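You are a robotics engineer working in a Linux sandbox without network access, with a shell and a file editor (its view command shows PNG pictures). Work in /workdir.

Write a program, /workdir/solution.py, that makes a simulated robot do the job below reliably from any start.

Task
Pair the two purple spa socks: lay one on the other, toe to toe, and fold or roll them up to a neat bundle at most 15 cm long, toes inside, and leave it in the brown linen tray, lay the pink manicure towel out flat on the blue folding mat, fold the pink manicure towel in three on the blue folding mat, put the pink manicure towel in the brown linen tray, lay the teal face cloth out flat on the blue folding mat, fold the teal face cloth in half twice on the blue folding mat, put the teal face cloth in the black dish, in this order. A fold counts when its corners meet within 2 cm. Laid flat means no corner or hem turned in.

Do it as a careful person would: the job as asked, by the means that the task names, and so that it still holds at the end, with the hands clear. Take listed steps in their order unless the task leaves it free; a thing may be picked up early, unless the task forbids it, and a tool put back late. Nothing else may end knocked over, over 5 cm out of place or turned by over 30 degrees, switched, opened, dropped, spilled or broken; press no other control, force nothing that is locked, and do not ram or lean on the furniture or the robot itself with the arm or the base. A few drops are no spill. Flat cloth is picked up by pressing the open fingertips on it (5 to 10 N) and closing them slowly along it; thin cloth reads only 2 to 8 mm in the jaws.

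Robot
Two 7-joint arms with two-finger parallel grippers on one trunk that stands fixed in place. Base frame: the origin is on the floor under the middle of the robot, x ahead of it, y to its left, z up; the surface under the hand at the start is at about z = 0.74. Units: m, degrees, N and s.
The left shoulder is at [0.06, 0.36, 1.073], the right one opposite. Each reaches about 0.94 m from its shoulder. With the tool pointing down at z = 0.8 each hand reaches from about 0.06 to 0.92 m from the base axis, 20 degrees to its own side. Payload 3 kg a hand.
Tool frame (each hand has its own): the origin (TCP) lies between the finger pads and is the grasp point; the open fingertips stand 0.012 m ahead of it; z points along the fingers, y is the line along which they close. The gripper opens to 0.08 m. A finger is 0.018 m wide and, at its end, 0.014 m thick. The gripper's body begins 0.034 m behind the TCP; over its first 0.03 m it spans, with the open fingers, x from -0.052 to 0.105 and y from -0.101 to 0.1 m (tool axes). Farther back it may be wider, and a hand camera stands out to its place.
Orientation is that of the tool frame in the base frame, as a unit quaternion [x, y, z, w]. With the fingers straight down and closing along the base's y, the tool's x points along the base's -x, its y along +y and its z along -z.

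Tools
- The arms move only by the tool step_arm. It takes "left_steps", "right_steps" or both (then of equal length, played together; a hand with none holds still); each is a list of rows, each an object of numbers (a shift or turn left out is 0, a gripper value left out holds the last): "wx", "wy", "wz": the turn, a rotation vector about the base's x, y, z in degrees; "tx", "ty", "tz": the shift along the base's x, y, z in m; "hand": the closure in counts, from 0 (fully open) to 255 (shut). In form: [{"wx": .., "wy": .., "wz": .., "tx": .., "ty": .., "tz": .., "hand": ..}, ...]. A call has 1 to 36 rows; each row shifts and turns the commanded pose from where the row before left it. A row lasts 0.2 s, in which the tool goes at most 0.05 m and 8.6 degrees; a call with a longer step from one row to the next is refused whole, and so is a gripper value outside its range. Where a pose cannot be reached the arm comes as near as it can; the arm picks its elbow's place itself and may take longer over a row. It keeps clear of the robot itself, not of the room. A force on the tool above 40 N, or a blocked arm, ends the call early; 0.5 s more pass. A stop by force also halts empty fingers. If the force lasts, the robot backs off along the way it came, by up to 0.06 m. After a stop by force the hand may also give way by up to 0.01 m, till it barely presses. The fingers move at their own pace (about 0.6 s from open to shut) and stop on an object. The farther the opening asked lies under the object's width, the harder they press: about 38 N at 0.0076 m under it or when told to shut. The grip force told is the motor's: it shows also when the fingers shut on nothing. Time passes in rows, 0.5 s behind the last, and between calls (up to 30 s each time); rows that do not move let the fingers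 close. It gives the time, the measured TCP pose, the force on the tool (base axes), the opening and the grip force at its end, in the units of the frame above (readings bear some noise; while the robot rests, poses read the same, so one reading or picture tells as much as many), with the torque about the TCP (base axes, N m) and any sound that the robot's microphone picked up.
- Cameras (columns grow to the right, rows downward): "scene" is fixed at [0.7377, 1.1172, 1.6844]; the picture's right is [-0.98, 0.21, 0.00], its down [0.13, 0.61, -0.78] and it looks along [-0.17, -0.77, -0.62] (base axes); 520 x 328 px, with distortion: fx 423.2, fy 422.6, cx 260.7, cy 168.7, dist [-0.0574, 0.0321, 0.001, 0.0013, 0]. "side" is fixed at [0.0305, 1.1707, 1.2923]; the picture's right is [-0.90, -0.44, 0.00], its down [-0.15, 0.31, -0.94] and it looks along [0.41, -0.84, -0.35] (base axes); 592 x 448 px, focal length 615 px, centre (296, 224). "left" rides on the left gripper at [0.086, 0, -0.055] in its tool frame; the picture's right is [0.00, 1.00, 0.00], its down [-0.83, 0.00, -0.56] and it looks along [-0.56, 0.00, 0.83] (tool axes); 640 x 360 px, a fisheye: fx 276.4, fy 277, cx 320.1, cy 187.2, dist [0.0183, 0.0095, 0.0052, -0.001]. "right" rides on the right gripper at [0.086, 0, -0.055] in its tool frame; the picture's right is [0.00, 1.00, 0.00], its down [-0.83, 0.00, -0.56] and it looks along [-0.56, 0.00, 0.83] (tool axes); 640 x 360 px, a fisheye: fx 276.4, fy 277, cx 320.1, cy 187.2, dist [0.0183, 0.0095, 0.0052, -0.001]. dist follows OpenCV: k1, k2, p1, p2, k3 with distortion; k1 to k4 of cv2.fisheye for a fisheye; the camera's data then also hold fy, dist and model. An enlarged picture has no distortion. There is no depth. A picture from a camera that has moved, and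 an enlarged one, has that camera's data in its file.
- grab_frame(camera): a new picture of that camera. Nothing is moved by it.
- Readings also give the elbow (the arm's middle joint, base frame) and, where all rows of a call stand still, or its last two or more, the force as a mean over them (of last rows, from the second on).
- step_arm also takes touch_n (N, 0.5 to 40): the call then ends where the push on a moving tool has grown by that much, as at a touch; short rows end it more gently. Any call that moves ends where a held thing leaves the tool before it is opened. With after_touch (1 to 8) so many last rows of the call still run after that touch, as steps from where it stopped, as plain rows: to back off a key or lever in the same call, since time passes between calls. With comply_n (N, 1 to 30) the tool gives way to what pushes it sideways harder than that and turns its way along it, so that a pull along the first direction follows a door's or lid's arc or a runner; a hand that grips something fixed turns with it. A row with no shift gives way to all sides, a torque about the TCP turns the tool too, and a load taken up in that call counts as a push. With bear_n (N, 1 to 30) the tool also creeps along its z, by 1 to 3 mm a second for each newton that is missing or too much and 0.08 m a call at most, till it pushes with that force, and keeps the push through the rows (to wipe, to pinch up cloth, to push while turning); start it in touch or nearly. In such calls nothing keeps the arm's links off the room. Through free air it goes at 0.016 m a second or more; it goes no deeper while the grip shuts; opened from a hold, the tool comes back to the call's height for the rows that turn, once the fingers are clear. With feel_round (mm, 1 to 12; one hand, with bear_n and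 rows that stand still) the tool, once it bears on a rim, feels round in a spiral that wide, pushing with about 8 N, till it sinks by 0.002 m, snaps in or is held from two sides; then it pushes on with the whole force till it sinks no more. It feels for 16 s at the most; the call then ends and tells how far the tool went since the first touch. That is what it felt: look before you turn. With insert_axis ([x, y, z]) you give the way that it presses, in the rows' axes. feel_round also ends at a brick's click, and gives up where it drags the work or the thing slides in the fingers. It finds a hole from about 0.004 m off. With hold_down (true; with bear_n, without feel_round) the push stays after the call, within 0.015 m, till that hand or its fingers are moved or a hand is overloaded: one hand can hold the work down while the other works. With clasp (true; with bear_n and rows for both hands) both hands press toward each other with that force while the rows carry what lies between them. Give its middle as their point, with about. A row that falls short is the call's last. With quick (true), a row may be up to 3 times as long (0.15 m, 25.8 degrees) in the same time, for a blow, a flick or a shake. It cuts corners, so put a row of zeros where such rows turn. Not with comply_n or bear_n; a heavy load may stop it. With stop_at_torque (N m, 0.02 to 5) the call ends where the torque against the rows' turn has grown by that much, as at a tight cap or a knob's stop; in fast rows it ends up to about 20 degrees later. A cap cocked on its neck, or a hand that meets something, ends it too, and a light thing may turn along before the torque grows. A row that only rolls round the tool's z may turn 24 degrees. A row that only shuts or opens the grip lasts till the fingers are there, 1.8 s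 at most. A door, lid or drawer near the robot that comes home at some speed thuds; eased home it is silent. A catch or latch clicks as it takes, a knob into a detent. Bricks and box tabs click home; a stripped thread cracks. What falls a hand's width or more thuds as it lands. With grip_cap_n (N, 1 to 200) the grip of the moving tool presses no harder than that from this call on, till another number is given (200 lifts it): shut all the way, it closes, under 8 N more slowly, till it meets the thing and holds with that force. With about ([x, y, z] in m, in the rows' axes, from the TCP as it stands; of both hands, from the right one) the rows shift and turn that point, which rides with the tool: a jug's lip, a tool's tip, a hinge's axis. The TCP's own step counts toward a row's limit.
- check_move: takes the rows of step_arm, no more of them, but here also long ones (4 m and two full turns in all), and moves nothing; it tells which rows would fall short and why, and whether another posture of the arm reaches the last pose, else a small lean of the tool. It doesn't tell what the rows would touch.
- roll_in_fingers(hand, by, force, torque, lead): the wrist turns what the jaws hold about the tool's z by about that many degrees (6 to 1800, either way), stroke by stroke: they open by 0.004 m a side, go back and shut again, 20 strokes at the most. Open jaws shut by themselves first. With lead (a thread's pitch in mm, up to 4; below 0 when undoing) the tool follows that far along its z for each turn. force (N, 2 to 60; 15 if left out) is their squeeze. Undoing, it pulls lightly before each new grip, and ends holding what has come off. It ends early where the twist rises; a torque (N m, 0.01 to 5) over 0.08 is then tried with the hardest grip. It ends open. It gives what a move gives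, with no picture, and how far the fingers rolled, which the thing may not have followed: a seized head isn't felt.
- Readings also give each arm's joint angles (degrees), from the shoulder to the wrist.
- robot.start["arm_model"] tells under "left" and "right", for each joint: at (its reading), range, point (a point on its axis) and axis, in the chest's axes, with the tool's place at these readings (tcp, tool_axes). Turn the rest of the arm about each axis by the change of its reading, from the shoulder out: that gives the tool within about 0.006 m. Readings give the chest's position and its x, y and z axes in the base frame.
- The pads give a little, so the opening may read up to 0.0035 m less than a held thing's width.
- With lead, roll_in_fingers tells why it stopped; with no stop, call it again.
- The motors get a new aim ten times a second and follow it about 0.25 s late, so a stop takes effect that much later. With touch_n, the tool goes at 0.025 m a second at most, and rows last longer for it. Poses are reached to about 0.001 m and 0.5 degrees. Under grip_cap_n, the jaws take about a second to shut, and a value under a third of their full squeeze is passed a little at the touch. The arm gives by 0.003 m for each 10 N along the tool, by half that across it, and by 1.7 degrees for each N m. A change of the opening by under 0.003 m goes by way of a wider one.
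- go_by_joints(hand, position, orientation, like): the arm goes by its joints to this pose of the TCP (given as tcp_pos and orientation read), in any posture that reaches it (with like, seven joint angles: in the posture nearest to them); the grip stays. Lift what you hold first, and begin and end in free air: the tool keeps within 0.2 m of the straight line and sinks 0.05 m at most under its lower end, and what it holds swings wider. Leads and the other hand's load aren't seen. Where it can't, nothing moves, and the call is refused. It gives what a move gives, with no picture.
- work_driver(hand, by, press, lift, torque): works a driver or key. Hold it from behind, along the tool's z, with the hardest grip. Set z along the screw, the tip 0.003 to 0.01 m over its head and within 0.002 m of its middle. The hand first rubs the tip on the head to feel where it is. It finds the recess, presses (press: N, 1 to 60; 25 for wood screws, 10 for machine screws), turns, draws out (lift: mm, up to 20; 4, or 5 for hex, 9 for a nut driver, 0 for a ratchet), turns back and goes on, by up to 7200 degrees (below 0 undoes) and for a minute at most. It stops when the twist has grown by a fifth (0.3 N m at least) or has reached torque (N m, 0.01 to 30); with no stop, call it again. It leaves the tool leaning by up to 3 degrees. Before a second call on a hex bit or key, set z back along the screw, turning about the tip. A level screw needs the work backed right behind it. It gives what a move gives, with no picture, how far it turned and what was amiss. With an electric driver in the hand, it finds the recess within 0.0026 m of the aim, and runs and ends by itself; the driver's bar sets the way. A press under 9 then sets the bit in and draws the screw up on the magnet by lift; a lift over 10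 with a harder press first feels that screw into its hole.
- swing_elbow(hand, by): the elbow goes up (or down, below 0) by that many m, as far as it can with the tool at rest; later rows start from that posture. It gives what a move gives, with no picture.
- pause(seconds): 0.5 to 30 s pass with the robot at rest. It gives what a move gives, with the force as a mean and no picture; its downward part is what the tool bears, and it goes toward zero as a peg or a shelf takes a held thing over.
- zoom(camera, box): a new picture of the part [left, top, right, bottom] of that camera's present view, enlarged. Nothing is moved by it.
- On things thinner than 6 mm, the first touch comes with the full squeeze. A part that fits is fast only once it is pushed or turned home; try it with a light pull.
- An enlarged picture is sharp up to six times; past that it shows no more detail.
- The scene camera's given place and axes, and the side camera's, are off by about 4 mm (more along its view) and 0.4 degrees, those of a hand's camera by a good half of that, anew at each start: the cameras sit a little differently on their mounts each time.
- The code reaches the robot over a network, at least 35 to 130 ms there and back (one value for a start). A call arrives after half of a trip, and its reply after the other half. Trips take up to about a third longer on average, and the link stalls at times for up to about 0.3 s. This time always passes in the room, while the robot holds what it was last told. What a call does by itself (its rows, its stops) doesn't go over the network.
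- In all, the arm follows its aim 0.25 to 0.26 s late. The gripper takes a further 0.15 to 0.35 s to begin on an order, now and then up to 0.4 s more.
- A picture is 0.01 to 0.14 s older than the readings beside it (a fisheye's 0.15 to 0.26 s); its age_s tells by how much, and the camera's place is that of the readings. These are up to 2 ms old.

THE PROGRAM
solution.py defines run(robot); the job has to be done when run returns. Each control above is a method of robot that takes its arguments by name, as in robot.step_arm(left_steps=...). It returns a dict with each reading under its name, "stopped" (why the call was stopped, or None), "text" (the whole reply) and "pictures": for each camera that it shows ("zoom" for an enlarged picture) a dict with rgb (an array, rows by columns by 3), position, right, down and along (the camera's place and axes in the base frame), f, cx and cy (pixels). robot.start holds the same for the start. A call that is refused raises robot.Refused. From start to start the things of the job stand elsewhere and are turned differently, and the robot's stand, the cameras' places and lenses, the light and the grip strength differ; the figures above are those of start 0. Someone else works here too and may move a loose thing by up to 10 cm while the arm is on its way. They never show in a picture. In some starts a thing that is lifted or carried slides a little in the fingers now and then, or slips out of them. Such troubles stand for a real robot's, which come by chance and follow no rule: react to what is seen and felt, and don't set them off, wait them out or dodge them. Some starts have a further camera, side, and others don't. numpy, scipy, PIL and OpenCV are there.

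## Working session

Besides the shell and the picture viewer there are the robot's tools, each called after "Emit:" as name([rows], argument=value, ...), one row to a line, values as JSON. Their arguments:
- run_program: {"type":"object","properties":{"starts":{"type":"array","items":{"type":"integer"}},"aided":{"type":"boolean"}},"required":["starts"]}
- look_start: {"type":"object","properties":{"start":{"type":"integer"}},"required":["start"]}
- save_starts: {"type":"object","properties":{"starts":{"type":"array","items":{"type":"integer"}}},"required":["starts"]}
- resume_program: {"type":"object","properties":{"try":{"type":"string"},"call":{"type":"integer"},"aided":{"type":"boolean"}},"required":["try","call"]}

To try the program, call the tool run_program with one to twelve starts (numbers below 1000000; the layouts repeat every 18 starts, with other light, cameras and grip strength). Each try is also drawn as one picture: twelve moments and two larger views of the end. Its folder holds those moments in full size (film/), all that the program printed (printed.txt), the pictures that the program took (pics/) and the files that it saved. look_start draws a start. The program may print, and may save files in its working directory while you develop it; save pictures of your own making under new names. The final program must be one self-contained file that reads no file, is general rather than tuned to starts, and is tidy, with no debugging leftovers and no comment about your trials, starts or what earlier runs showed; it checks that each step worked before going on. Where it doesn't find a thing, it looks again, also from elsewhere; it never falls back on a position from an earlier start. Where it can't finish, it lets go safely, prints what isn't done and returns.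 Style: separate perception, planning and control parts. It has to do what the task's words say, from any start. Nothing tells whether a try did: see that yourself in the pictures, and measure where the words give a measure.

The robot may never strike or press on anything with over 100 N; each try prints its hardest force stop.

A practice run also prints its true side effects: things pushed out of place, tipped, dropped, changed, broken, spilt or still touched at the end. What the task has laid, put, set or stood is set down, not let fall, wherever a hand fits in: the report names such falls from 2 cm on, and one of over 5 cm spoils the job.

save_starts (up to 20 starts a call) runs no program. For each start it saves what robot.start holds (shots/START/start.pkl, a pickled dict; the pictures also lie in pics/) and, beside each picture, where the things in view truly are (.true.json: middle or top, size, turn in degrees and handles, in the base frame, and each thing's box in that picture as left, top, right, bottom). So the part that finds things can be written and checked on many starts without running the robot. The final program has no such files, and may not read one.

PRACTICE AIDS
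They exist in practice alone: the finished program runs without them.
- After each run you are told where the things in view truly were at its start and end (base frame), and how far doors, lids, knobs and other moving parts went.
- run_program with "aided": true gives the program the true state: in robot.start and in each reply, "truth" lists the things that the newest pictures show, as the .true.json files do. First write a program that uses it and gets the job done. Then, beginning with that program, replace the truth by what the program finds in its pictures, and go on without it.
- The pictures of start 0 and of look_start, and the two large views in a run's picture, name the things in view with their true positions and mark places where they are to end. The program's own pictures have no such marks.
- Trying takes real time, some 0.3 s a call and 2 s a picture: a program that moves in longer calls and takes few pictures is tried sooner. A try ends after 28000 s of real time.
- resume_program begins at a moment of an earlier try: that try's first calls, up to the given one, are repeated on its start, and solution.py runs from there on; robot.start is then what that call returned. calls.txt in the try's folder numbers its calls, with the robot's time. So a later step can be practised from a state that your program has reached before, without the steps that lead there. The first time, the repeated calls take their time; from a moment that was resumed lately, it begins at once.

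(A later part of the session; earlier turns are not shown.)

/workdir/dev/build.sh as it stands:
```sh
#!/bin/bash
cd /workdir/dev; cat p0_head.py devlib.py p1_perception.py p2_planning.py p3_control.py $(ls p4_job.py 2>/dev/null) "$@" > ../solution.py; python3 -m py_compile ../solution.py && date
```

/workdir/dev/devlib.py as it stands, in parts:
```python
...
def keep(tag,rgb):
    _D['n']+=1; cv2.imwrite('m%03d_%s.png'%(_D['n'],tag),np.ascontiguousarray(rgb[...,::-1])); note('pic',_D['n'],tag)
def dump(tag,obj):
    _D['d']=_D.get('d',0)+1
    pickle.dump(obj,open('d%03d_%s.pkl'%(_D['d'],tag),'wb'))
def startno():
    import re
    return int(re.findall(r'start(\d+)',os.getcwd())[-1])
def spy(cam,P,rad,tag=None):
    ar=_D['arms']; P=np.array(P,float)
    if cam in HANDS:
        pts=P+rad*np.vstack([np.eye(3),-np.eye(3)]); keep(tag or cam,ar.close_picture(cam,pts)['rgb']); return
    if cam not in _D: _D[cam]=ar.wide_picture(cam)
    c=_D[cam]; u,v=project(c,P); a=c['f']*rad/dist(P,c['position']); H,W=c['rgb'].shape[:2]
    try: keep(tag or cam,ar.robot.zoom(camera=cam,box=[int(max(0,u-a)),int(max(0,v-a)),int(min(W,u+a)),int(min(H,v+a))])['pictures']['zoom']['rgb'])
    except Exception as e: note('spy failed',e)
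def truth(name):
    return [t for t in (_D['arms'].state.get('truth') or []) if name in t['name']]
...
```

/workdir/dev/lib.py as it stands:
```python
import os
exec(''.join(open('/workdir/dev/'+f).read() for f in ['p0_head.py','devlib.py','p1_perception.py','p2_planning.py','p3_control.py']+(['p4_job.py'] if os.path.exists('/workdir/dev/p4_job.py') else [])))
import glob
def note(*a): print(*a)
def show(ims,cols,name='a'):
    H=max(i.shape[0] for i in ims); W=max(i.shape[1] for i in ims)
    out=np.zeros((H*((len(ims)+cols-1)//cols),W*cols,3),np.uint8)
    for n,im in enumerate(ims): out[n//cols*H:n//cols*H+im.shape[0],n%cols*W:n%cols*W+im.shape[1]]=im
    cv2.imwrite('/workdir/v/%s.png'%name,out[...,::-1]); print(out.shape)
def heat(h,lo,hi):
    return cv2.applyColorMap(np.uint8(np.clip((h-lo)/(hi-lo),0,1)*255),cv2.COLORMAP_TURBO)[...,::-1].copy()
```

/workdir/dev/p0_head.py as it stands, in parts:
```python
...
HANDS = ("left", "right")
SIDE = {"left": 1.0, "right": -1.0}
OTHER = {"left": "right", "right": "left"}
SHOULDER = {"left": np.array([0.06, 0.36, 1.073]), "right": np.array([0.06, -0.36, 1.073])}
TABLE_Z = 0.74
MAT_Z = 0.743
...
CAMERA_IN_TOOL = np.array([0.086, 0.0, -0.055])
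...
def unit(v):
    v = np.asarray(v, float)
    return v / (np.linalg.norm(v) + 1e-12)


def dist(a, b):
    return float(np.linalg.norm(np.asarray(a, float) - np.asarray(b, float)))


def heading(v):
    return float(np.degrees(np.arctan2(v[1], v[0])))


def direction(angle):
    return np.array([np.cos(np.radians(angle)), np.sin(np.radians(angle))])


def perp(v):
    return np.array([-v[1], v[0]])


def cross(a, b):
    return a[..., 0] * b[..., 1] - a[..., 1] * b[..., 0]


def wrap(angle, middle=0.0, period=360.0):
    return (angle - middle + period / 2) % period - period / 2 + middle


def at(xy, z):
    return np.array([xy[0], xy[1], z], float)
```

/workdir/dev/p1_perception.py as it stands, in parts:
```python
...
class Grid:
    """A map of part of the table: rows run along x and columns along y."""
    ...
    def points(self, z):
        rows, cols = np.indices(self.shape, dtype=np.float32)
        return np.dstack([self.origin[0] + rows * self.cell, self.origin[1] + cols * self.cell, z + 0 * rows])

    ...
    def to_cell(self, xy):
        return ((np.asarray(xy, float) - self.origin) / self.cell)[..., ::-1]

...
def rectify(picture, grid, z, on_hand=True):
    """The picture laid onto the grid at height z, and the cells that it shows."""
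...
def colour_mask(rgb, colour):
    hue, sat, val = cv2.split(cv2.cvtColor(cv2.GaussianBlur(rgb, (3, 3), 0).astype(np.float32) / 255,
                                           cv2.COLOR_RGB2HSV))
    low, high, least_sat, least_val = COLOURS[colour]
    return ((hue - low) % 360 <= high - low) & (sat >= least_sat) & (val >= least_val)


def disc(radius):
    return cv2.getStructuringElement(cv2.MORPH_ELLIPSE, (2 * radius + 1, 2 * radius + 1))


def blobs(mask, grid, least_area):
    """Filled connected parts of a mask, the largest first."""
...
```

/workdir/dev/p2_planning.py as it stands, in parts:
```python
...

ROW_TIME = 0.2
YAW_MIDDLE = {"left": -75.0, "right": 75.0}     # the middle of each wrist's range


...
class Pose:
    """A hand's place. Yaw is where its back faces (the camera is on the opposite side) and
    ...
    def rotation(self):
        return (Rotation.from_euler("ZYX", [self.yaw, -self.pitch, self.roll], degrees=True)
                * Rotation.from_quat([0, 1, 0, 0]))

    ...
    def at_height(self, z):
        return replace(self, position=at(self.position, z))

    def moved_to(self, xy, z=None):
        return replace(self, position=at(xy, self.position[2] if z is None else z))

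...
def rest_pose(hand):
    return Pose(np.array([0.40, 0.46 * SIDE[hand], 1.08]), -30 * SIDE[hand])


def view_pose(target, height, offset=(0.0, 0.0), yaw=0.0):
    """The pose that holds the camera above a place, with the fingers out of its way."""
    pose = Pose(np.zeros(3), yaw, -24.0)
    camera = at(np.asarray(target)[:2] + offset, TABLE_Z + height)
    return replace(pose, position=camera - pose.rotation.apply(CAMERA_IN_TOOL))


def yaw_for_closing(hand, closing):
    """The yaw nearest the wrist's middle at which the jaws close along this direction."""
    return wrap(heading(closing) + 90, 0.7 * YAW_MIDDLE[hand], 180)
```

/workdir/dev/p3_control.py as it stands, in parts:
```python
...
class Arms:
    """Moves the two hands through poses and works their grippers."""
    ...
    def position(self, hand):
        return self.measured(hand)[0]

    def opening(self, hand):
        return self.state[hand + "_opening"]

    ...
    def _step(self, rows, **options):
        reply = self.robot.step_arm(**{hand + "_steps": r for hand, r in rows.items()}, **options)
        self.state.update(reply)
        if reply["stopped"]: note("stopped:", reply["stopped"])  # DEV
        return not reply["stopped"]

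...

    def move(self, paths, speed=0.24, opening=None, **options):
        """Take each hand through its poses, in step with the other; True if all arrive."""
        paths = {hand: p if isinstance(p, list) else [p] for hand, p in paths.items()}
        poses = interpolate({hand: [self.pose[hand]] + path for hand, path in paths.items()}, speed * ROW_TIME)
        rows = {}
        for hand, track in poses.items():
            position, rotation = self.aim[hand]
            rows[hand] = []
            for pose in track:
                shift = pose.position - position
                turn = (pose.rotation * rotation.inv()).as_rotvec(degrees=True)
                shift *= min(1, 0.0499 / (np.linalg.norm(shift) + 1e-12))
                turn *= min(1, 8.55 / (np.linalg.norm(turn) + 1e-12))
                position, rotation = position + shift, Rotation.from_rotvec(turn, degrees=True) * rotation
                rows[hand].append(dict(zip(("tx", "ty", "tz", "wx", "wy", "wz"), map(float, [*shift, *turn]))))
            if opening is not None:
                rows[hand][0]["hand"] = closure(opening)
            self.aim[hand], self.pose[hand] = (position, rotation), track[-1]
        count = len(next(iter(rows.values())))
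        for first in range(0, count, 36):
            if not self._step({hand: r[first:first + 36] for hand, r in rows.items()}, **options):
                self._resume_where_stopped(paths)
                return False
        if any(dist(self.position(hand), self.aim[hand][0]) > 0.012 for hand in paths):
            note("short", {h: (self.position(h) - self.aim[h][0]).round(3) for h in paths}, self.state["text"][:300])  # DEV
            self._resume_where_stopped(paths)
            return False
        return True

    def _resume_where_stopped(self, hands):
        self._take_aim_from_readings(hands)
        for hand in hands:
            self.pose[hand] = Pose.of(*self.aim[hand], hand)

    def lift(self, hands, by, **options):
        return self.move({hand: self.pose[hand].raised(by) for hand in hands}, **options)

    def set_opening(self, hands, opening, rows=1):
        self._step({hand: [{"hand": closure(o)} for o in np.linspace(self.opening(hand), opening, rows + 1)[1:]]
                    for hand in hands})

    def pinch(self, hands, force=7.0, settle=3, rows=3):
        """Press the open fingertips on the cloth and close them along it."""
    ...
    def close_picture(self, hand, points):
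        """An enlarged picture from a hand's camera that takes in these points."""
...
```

View /workdir/v/a.png

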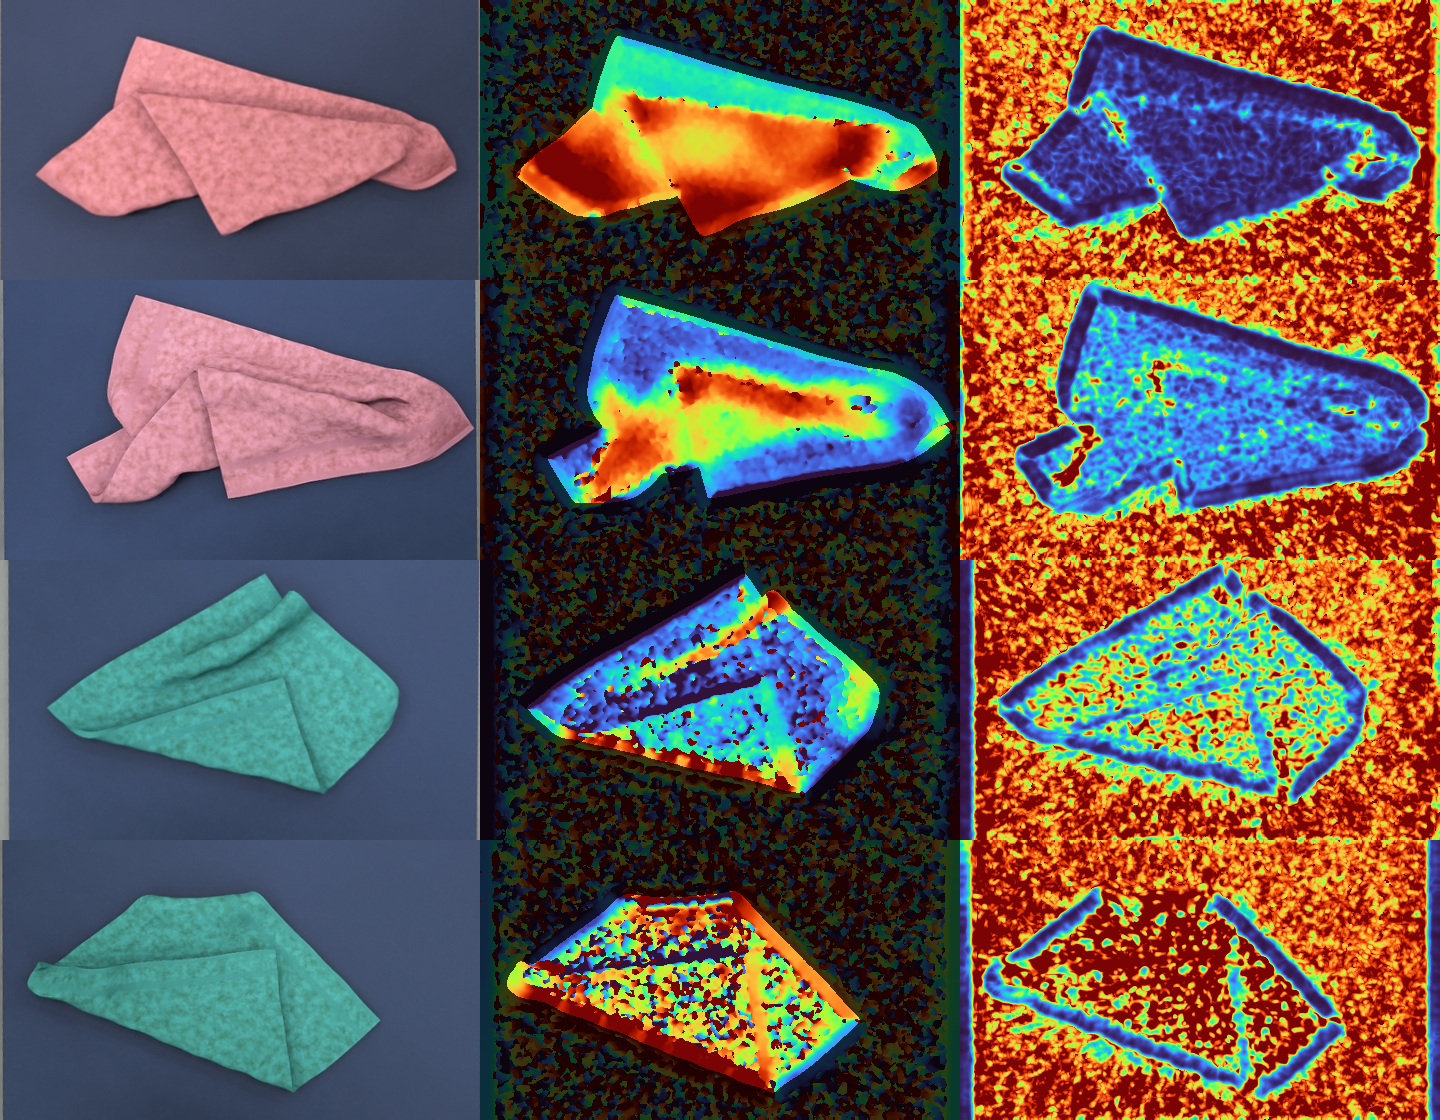

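```bash
cd /workdir/dev && cat >> p1_perception.py <<'EOF'
def grain(rgb, mask):
    """The fine pattern of the cloth inside the mask, free of its outline and of the lighting."""
    weight = cv2.erode(mask.astype(np.uint8), disc(1)).astype(np.float32)
    light = np.log(rgb.astype(np.float32).sum(2) + 30)
    fine, coarse = (cv2.GaussianBlur(light * weight, (0, 0), s) / (cv2.GaussianBlur(weight, (0, 0), s) + 1e-4)
                    for s in (0.7, 3.0))
    return np.tanh((fine - coarse) / 0.04) * weight


class Cloth:
    """A cloth seen from two places: its outline, and how high its top lies at each point."""

    def __init__(self, shape, rgb, eye, z, heights):
        self.shape, self.rgb, self.eye, self.z, self.heights = shape, rgb, eye, z, heights

    def height_near(self, xy, radius=0.008):
        col, row = np.round(self.shape.grid.to_cell(xy)).astype(int)
        n = int(radius / self.shape.grid.cell)
        patch = self.heights[max(row - n, 0):row + n + 1, max(col - n, 0):col + n + 1]
        return float(np.nanmedian(patch)) if np.isfinite(patch).any() else self.z

    def true_place(self, xy, z):
        """Where a point of the map really is if it lies at height z."""
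        return self.eye[:2] + (xy - self.eye[:2]) * (self.eye[2] - z) / (self.eye[2] - self.z)


def stereo_heights(grid, z, eyes, patterns, levels):
    """For each cell of the first view, the level at which the second view agrees with it best."""
    def blur(a):
        return cv2.GaussianBlur(a, (0, 0), 3.0)

    costs = []
    for level in levels:
        first, second = ((eye[2] - level) / (eye[2] - z) for eye in eyes)
        a, b = (grid.to_cell(eye[:2]) for eye in eyes)
        shift = b + (a * (1 - first) - b) / second
        warp = np.float32([[first / second, 0, shift[0]], [0, first / second, shift[1]]])
        moved = cv2.warpAffine(patterns[1], warp, grid.shape[::-1], flags=cv2.INTER_LINEAR | cv2.WARP_INVERSE_MAP)
        costs.append(blur((patterns[0] - moved) ** 2) / (blur(patterns[0] ** 2 + moved ** 2) + 1e-4))
    costs = np.array(costs)
    best = np.clip(costs.argmin(0), 1, len(levels) - 2)
    below, here, above = (np.take_along_axis(costs, (best + k)[None], 0)[0] for k in (-1, 0, 1))
    between = np.clip(0.5 * (below - above) / (below + above - 2 * here + 1e-6), -1, 1)
    return np.where(here < 0.45, levels[best] + between * (levels[1] - levels[0]), np.nan)


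def see_cloth(pictures, grid, z, colour):
    """The largest cloth of that colour in a pair of pictures, or None."""
    views = [rectify(picture, grid, z) for picture in pictures]
    masks = [colour_mask(rgb, colour) & seen for rgb, seen in views]
    shapes = blobs(masks[0], grid, 0.003)
    if not shapes:
        return None
    eyes = [picture["position"] for picture in pictures]
    patterns = [grain(rgb, mask) for (rgb, _), mask in zip(views, masks)]
    heights = stereo_heights(grid, z, eyes, patterns, np.arange(TABLE_Z - 0.008, TABLE_Z + 0.08, 0.002))
    heights[shapes[0].mask == 0] = np.nan
    return Cloth(shapes[0], views[0][0], eyes[0], z, heights)


@dataclass
class Corner:
    """A point of the outline that may be a corner of the cloth."""
    point: np.ndarray
    edges: tuple        # unit vectors along the outline, ahead and behind
    angle: float
    height: float
    likeness: float     # 0 to 1: square, sharp, straight-edged and lying low

    @property
    def inward(self):
        return unit(self.edges[0] + self.edges[1])


def fit_line(points):
    middle = points.mean(0)
    _, spread, axes = np.linalg.svd(points - middle, full_matrices=False)
    along = axes[0] * np.sign(axes[0] @ (points[-1] - points[0]))
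    return middle, along, spread[1] / np.sqrt(len(points))


def meet(p, u, q, v):
    return p + u * cross(q - p, v) / cross(u, v)


def turn_between(a, b):
    return np.degrees(np.arctan2(cross(a, b), (a * b).sum(-1)))


def find_corners(cloth):
    """The jutting points of a cloth's outline, rated by how much they look like its corners."""
    outline = cloth.shape.outline
    count = len(outline)
    angles = turn_between(np.roll(outline, -14, 0) - outline, np.roll(outline, 14, 0) - outline) % 360
    corners, taken = [], []
    for i in np.argsort(angles):
        if angles[i] > 140:
            break
        if any(min(abs(i - j), count - abs(i - j)) < 18 for j in taken):
            continue
        taken.append(i)
        (p, u, bend_u), (q, v, bend_v) = (fit_line(outline[(i + sign * np.arange(4, 24)) % count]) for sign in (1, -1))
        angle = turn_between(u, v) % 360
        if not 5 < angle < 160:
            continue
        tip = meet(p, u, q, v)
        blunt = np.linalg.norm(outline - tip, axis=1).min()
        point = tip if blunt < 0.004 else outline[i]
        height = cloth.height_near(point + 0.014 * unit(u + v))
        doubt = (((angle - 90) / 14) ** 2 + (max(0, blunt - 0.0012) / 0.0015) ** 2
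                 + ((bend_u + bend_v) / 0.0012) ** 2 + min(2.0, (max(0, height - MAT_Z - 0.009) / 0.010) ** 2))
        corners.append(Corner(cloth.true_place(point, height), (u, v), angle, height, float(np.exp(-doubt / 2))))
    return corners


EOF
python3 - <<'EOF'
s=open('p2_planning.py').read()
a=s.index('def view_pose'); b=s.index('def yaw_for_closing')
s=s[:a]+'''def stretch(hand, pose):
    """How far the wrist has to be from the shoulder for this pose."""
    along = pose.rotation.apply([0, 0, 1])
    flange = pose.position - 0.207 * along - SHOULDER[hand]
    axial = flange @ along
    return float(np.hypot(axial, np.linalg.norm(flange - axial * along) - 0.088))


def within_reach(hand, pose):
    """The pose, with the fingers leaning away from the shoulder as far as it takes to reach it."""
    away = direction(heading(pose.position - SHOULDER[hand]) - pose.yaw)
    for lean in range(0, 36, 2):
        leaning = replace(pose, pitch=pose.pitch + lean * away[0],
                          roll=float(np.clip(pose.roll + lean * away[1], -14, 14)))
        if stretch(hand, leaning) <= LONGEST_STRETCH:
            break
    return leaning


def view_poses(hand, target, height, baseline=0.10):
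    """Two poses side by side from which a hand's camera looks down on a place past its fingers."""
    for back in np.arange(0, 0.4, 0.02):
        tilted = Pose(np.zeros(3), 0.0, np.degrees(np.arctan2(back, height)) - 24)
        camera = at(target - np.array([back, 0]), TABLE_Z + height) - tilted.rotation.apply(CAMERA_IN_TOOL)
        poses = [replace(tilted, position=camera + [0, y * SIDE[hand], 0]) for y in (baseline, 0)]
        if all(stretch(hand, pose) <= LONGEST_STRETCH for pose in poses):
            break
    return poses


'''+s[b:]
s=s.replace('ROW_TIME = 0.2\n','ROW_TIME = 0.2\nLONGEST_STRETCH = 0.695\n')
s+='''@dataclass(frozen=True)
class Linen:
    name: str
    colour: str
    length: float
    width: float

    @property
    def diagonal(self):
        return float(np.hypot(self.length, self.width))


TOWEL = Linen("pink manicure towel", "pink", 0.36, 0.24)
FACE_CLOTH = Linen("teal face cloth", "teal", 0.26, 0.26)


def best_hem(corners, linen):
    """The two corners most likely to end one hem, that hem's length and how likely it is."""
    best = (None, None, 0.0, 0.0)
    for i, a in enumerate(corners):
        for b in corners[:i]:
            span = b.point - a.point
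            aims = [min(abs(turn_between(edge, towards)) for edge in corner.edges)
                    for corner, towards in ((a, span), (b, -span))]
            for side in {linen.length, linen.width}:
                excess = np.linalg.norm(span) - side
                doubt = (excess / (0.010 if excess > 0 else 0.035)) ** 2 + sum(min(aim / 22, 1.8) ** 2 for aim in aims)
                sure, unsure = sorted((a.likeness, b.likeness), reverse=True)
                score = np.exp(-doubt / 2) * sure * (0.3 + 0.7 * unsure)
                if score > best[3]:
                    best = (a, b, side, float(score))
    return best


def facing_poses(a, b, z):
    """Both hands back to back on two points, the jaws closing across the line between them."""
    if a[1] < b[1]:
        a, b = b, a
    yaw = heading(b - a)
    return {"left": Pose(at(a, z), wrap(yaw, -90)), "right": Pose(at(b, z), wrap(yaw, -90) + 180)}


'''
open('p2_planning.py','w').write(s)

s=open('p3_control.py').read()
s=s.replace("def move(self, paths, speed=0.24, opening=None, **options):","def move(self, paths, speed=0.24, opening=None, settle=0, **options):")
s=s.replace('''            if opening is not None:
''','''            rows[hand] += [{}] * settle
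            if opening is not None:
''')
a=s.index("        if any(dist(self.position(hand), self.aim[hand][0]) > 0.012"); b=s.index("    def _resume_where")
s=s[:a]+'''        for _ in range(3):
            if all(dist(self.position(hand), self.aim[hand][0]) < 0.006 for hand in paths):
                return True
            note("lag", {h: (self.position(h) - self.aim[h][0]).round(3) for h in paths}, [l for l in self.state["text"].split("\\n") if not l.startswith(("left", "right", "chest", "clock"))])  # DEV
            self._step({hand: [{}] * 2 for hand in paths})
        return False

'''+s[b:]
open('p3_control.py','w').write(s)
EOF
cat >> devlib.py <<'EOF'
def heat(h,lo,hi):
    im=cv2.applyColorMap(np.uint8(np.clip((np.nan_to_num(h,nan=lo)-lo)/(hi-lo),0,1)*255),cv2.COLORMAP_TURBO)[...,::-1].copy(); im[np.isnan(h)]=0; return im
def draw_cloth(cloth,corners=(),marks=()):
    im=cloth.rgb.copy(); g=cloth.shape.grid
    for c in corners:
        p=tuple(int(v) for v in g.to_cell(c.point)); cv2.circle(im,p,3,(255,255,0),1)
        cv2.putText(im,'%d/%d/%d'%(100*c.likeness,c.angle,1000*(c.height-MAT_Z)),(p[0]-25,p[1]-6),0,0.42,(255,255,255),1)
    for m in marks: cv2.circle(im,tuple(int(v) for v in g.to_cell(m[:2])),7,(0,255,0),2)
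    h=cv2.resize(heat(cloth.heights,0.74,0.78),None,fx=1/3,fy=1/3,interpolation=cv2.INTER_AREA); im[:h.shape[0],:h.shape[1]][h.any(2)]=h[h.any(2)]
    return im
EOF
sed -i '/^def heat/,$d' lib.py
cat > e4.py <<'EOF'
def look(arms,hand,c,half,col,height=0.42,z=0.748):
    g=Grid(c,np.array(half),0.001); pics=[]
    pts=g.points(z); pts=np.vstack([pts[0,::20],pts[-1,::20],pts[::20,0],pts[::20,-1]])
    for P in view_poses(hand,c,height):
        arms.move({hand:P,OTHER[hand]:rest_pose(OTHER[hand])},opening=0.08,settle=3)
        pics.append(arms.close_picture(hand,pts))
    pics=pics[::-1]
    dump(col,(pics,c,half,z))
    return see_cloth(pics,g,z,col)
def hang_lay(arms,hand,linen,corner,mat,surf):
    sg=SIDE[hand]
    q=corner.point+corner.inward*0.022; P=within_reach(hand,Pose(at(q,corner.height+0.018),yaw_for_closing(hand,corner.inward)))
    arms.move({hand:[within_reach(hand,P.at_height(0.88)),P]},opening=0.05)
    if not arms.pinch([hand],settle=5):
        arms.set_opening([hand],0.04); arms.lift([hand],0.1); return
    L=linen.diagonal; end=0.21 if hand=='left' else 0.18
    top=Pose(at(mat+[0,(end-L-0.03)*sg],0.74+L+0.03),-60*sg)
    arms.move({hand:[within_reach(hand,arms.pose[hand].at_height(1.0)),top]})
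    arms.move({hand:[top.moved_to(mat+[0,(end-L+0.02)*sg],0.74+L-0.04),top.moved_to(mat+[0,(end-0.05)*sg],0.79),top.moved_to(mat+[0,end*sg],0.763)]},speed=0.2)
    arms.set_opening([hand],0.04); arms.lift([hand],0.08)
def two_lay(arms,linen,cloth,a,b,side,mat,V):
    pts=[]
    u=unit(b.point-a.point); v=perp(u)*np.sign(perp(u)@(cloth.shape.middle-a.point))
    for c,t in((a,u),(b,-u)):
        e=sorted(c.edges,key=lambda e:-e@t)
        pts.append(c.point+(e[0]*0.016+e[1]*V['mid'] if c.likeness>0.3 else c.inward*0.022))
    P=facing_poses(*pts,max(a.height,b.height)+0.018)
    arms.move({h:[P[h].at_height(0.87),P[h]] for h in HANDS},opening=V['w'])
    if not arms.pinch(HANDS,force=V['f'],settle=4,rows=V['rows']):
        spy('left',arms.position('left'),0.04,'miss')
        arms.set_opening(HANDS,0.04); arms.lift(HANDS,0.1); return
    hang=linen.length+linen.width-side; span=side-0.034
    now=P['left'].yaw; cur=(P['left'].position+P['right'].position)[:2]/2
    if linen.length==linen.width: yaw=min((-180,-90,0),key=lambda y:abs(y-now)-20*(y==-90))
    elif side==linen.length: yaw=-90
    else: yaw=0 if now>-90 else -180
    d=-direction(heading(v)+yaw-now)
    def pair(m,z,s=span): return {'left':Pose(at(m-direction(yaw)*s/2,z),yaw),'right':Pose(at(m+direction(yaw)*s/2,z),yaw+180)}
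    T=mat-d*hang/2; E=mat+d*(hang/2-0.015)
    way=[{h:arms.pose[h].at_height(0.74+hang*0.7) for h in HANDS},pair(T-d*0.04,0.74+hang+0.06)]
    arms.move({h:[w[h] for w in way] for h in HANDS},settle=2)
    spy('scene',at(T,0.74+hang/2),0.28,'hang')
    way=[pair(T+d*0.02,0.74+hang-0.03),pair(E-d*0.04,0.785),pair(E,0.759)]
    arms.move({h:[w[h] for w in way] for h in HANDS},speed=0.16)
    note('laid',[(arms.opening(h),arms.state[h+'_wrist_force']) for h in HANDS],yaw,d)
    arms.set_opening(HANDS,0.045); arms.lift(HANDS,0.08)
def run(robot):
    arms=Arms(robot); s=startno()
    linen=(TOWEL,FACE_CLOTH)[s%2]; col=linen.colour
    V=[dict(w=0.04,mid=0.016,f=7,rows=3),dict(w=0.03,mid=0.011,f=7,rows=3),dict(w=0.03,mid=0.028,f=7,rows=3)][s//2%3]; note(V)
    hand='left' if col=='pink' else 'right'
    mat=np.array(truth('mat')[0]['top'][:2]); c=np.array(truth(col)[0]['centre'][:2])
    for it in range(3):
        cl=look(arms,hand,c,(0.16,0.17),col,0.34,0.755)
        if cl is None: break
        C=find_corners(cl); k=max([t for t in C if t.point[0]<c[0]+0.03],key=lambda t:t.likeness+0.3*(t.angle<110)+0.1*np.random.rand())
        keep('heap',draw_cloth(cl,C,[k.point])); hang_lay(arms,hand,linen,k,mat,0.74)
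        if arms.position(hand)[0]<mat[0]+0.05: break
    for it in range(4):
        cl=look(arms,hand,mat,(0.2,0.27),col); C=find_corners(cl); a,b,side,sc=best_hem(C,linen)
        note('shape %.3f %.3f area %.4f'%(cl.shape.length,cl.shape.width,cl.shape.area),'hem',side,sc)
        if it==3: keep('end',draw_cloth(cl,C)); break
        if sc>0.04:
            keep('two',draw_cloth(cl,C,[a.point,b.point])); two_lay(arms,linen,cl,a,b,side,mat,V)
        else:
            k=max(C,key=lambda t:t.likeness); keep('one',draw_cloth(cl,C,[k.point])); hang_lay(arms,'left' if k.point[1]>mat[1]-0.1 else 'right',linen,k,mat,0.743)
EOF
cat > t2.py <<'EOF'
from lib import *
ims=[]
for f in sorted(glob.glob('../runs/004*/d00[23]*[12].pkl'))[:20]:
    pics,c,half=pickle.load(open(f,'rb')); g=Grid(c,np.array([0.15,0.25]),0.001); col=f[-9:-5]
    t=time.time(); cl=see_cloth(pics,g,0.748,col); C=find_corners(cl); a,b,side,sc=best_hem(C,TOWEL if col=='pink' else FACE_CLOTH)
    im=draw_cloth(cl,C,[a.point,b.point]); cv2.putText(im,'%.2f %.3f %.3f'%(side,dist(a.point,b.point),sc),(300,20),0,0.5,(255,255,0)); ims.append(im)
print(time.time()-t); show(ims,4)
EOF
python3 t2.py
```

```text
0.43904590606689453
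(1500, 2000, 3)
```

View /workdir/v/a.png

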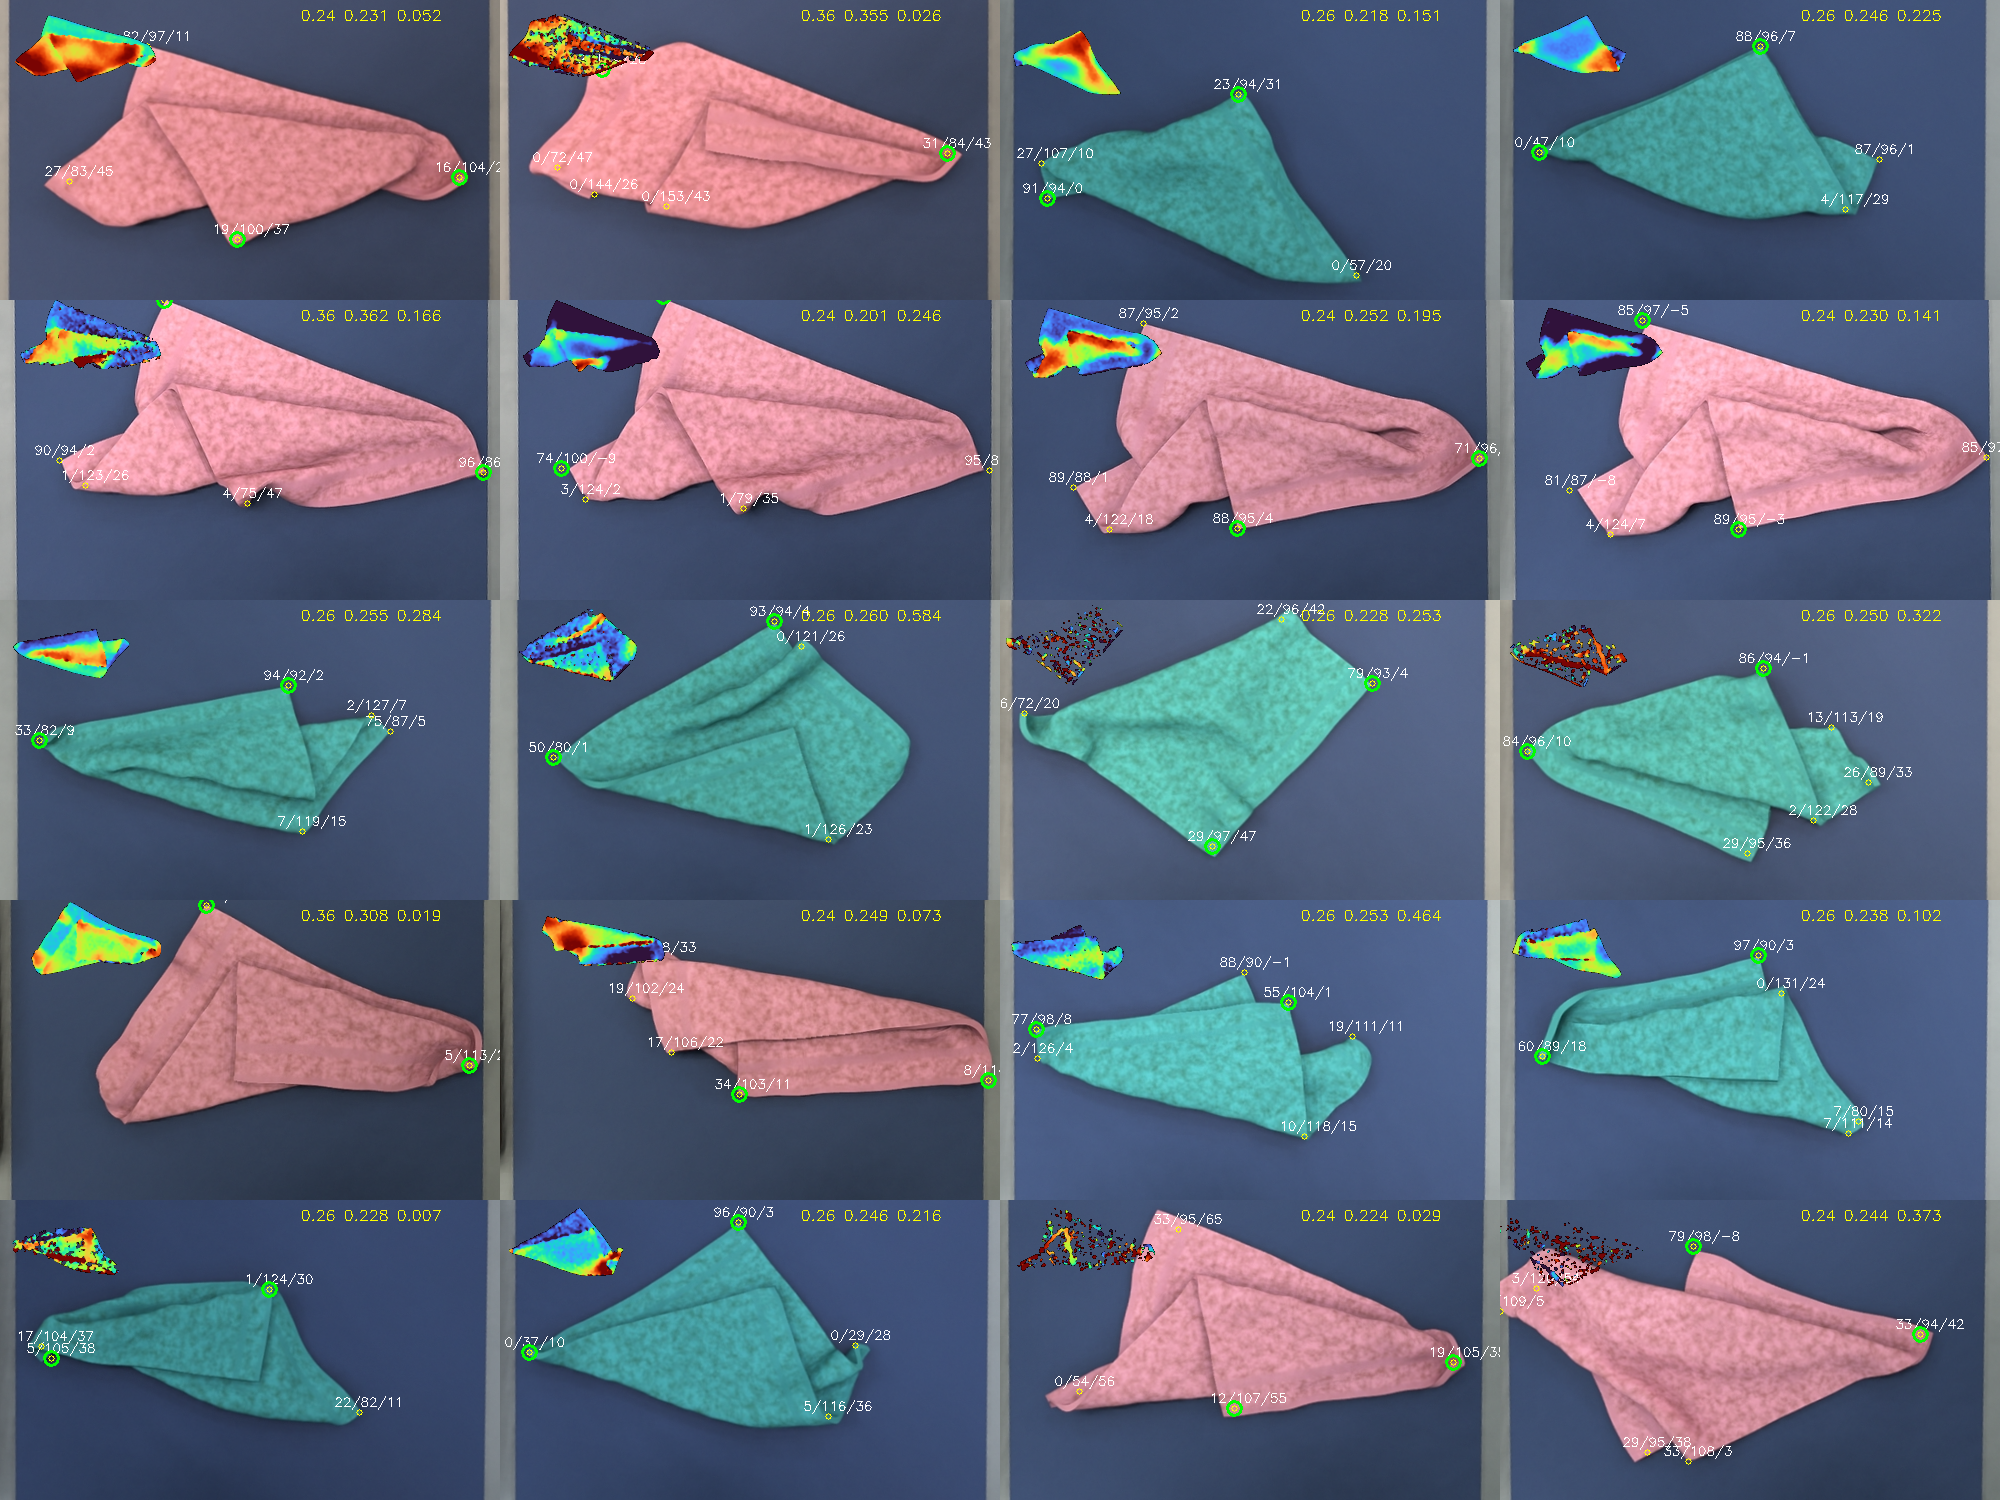

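```bash
cd /workdir/dev && sed -i 's/((angle - 90) \/ 14)/((angle - 93) \/ 14)/' p1_perception.py && ./build.sh e4.py
```

```text
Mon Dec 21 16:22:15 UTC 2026
```

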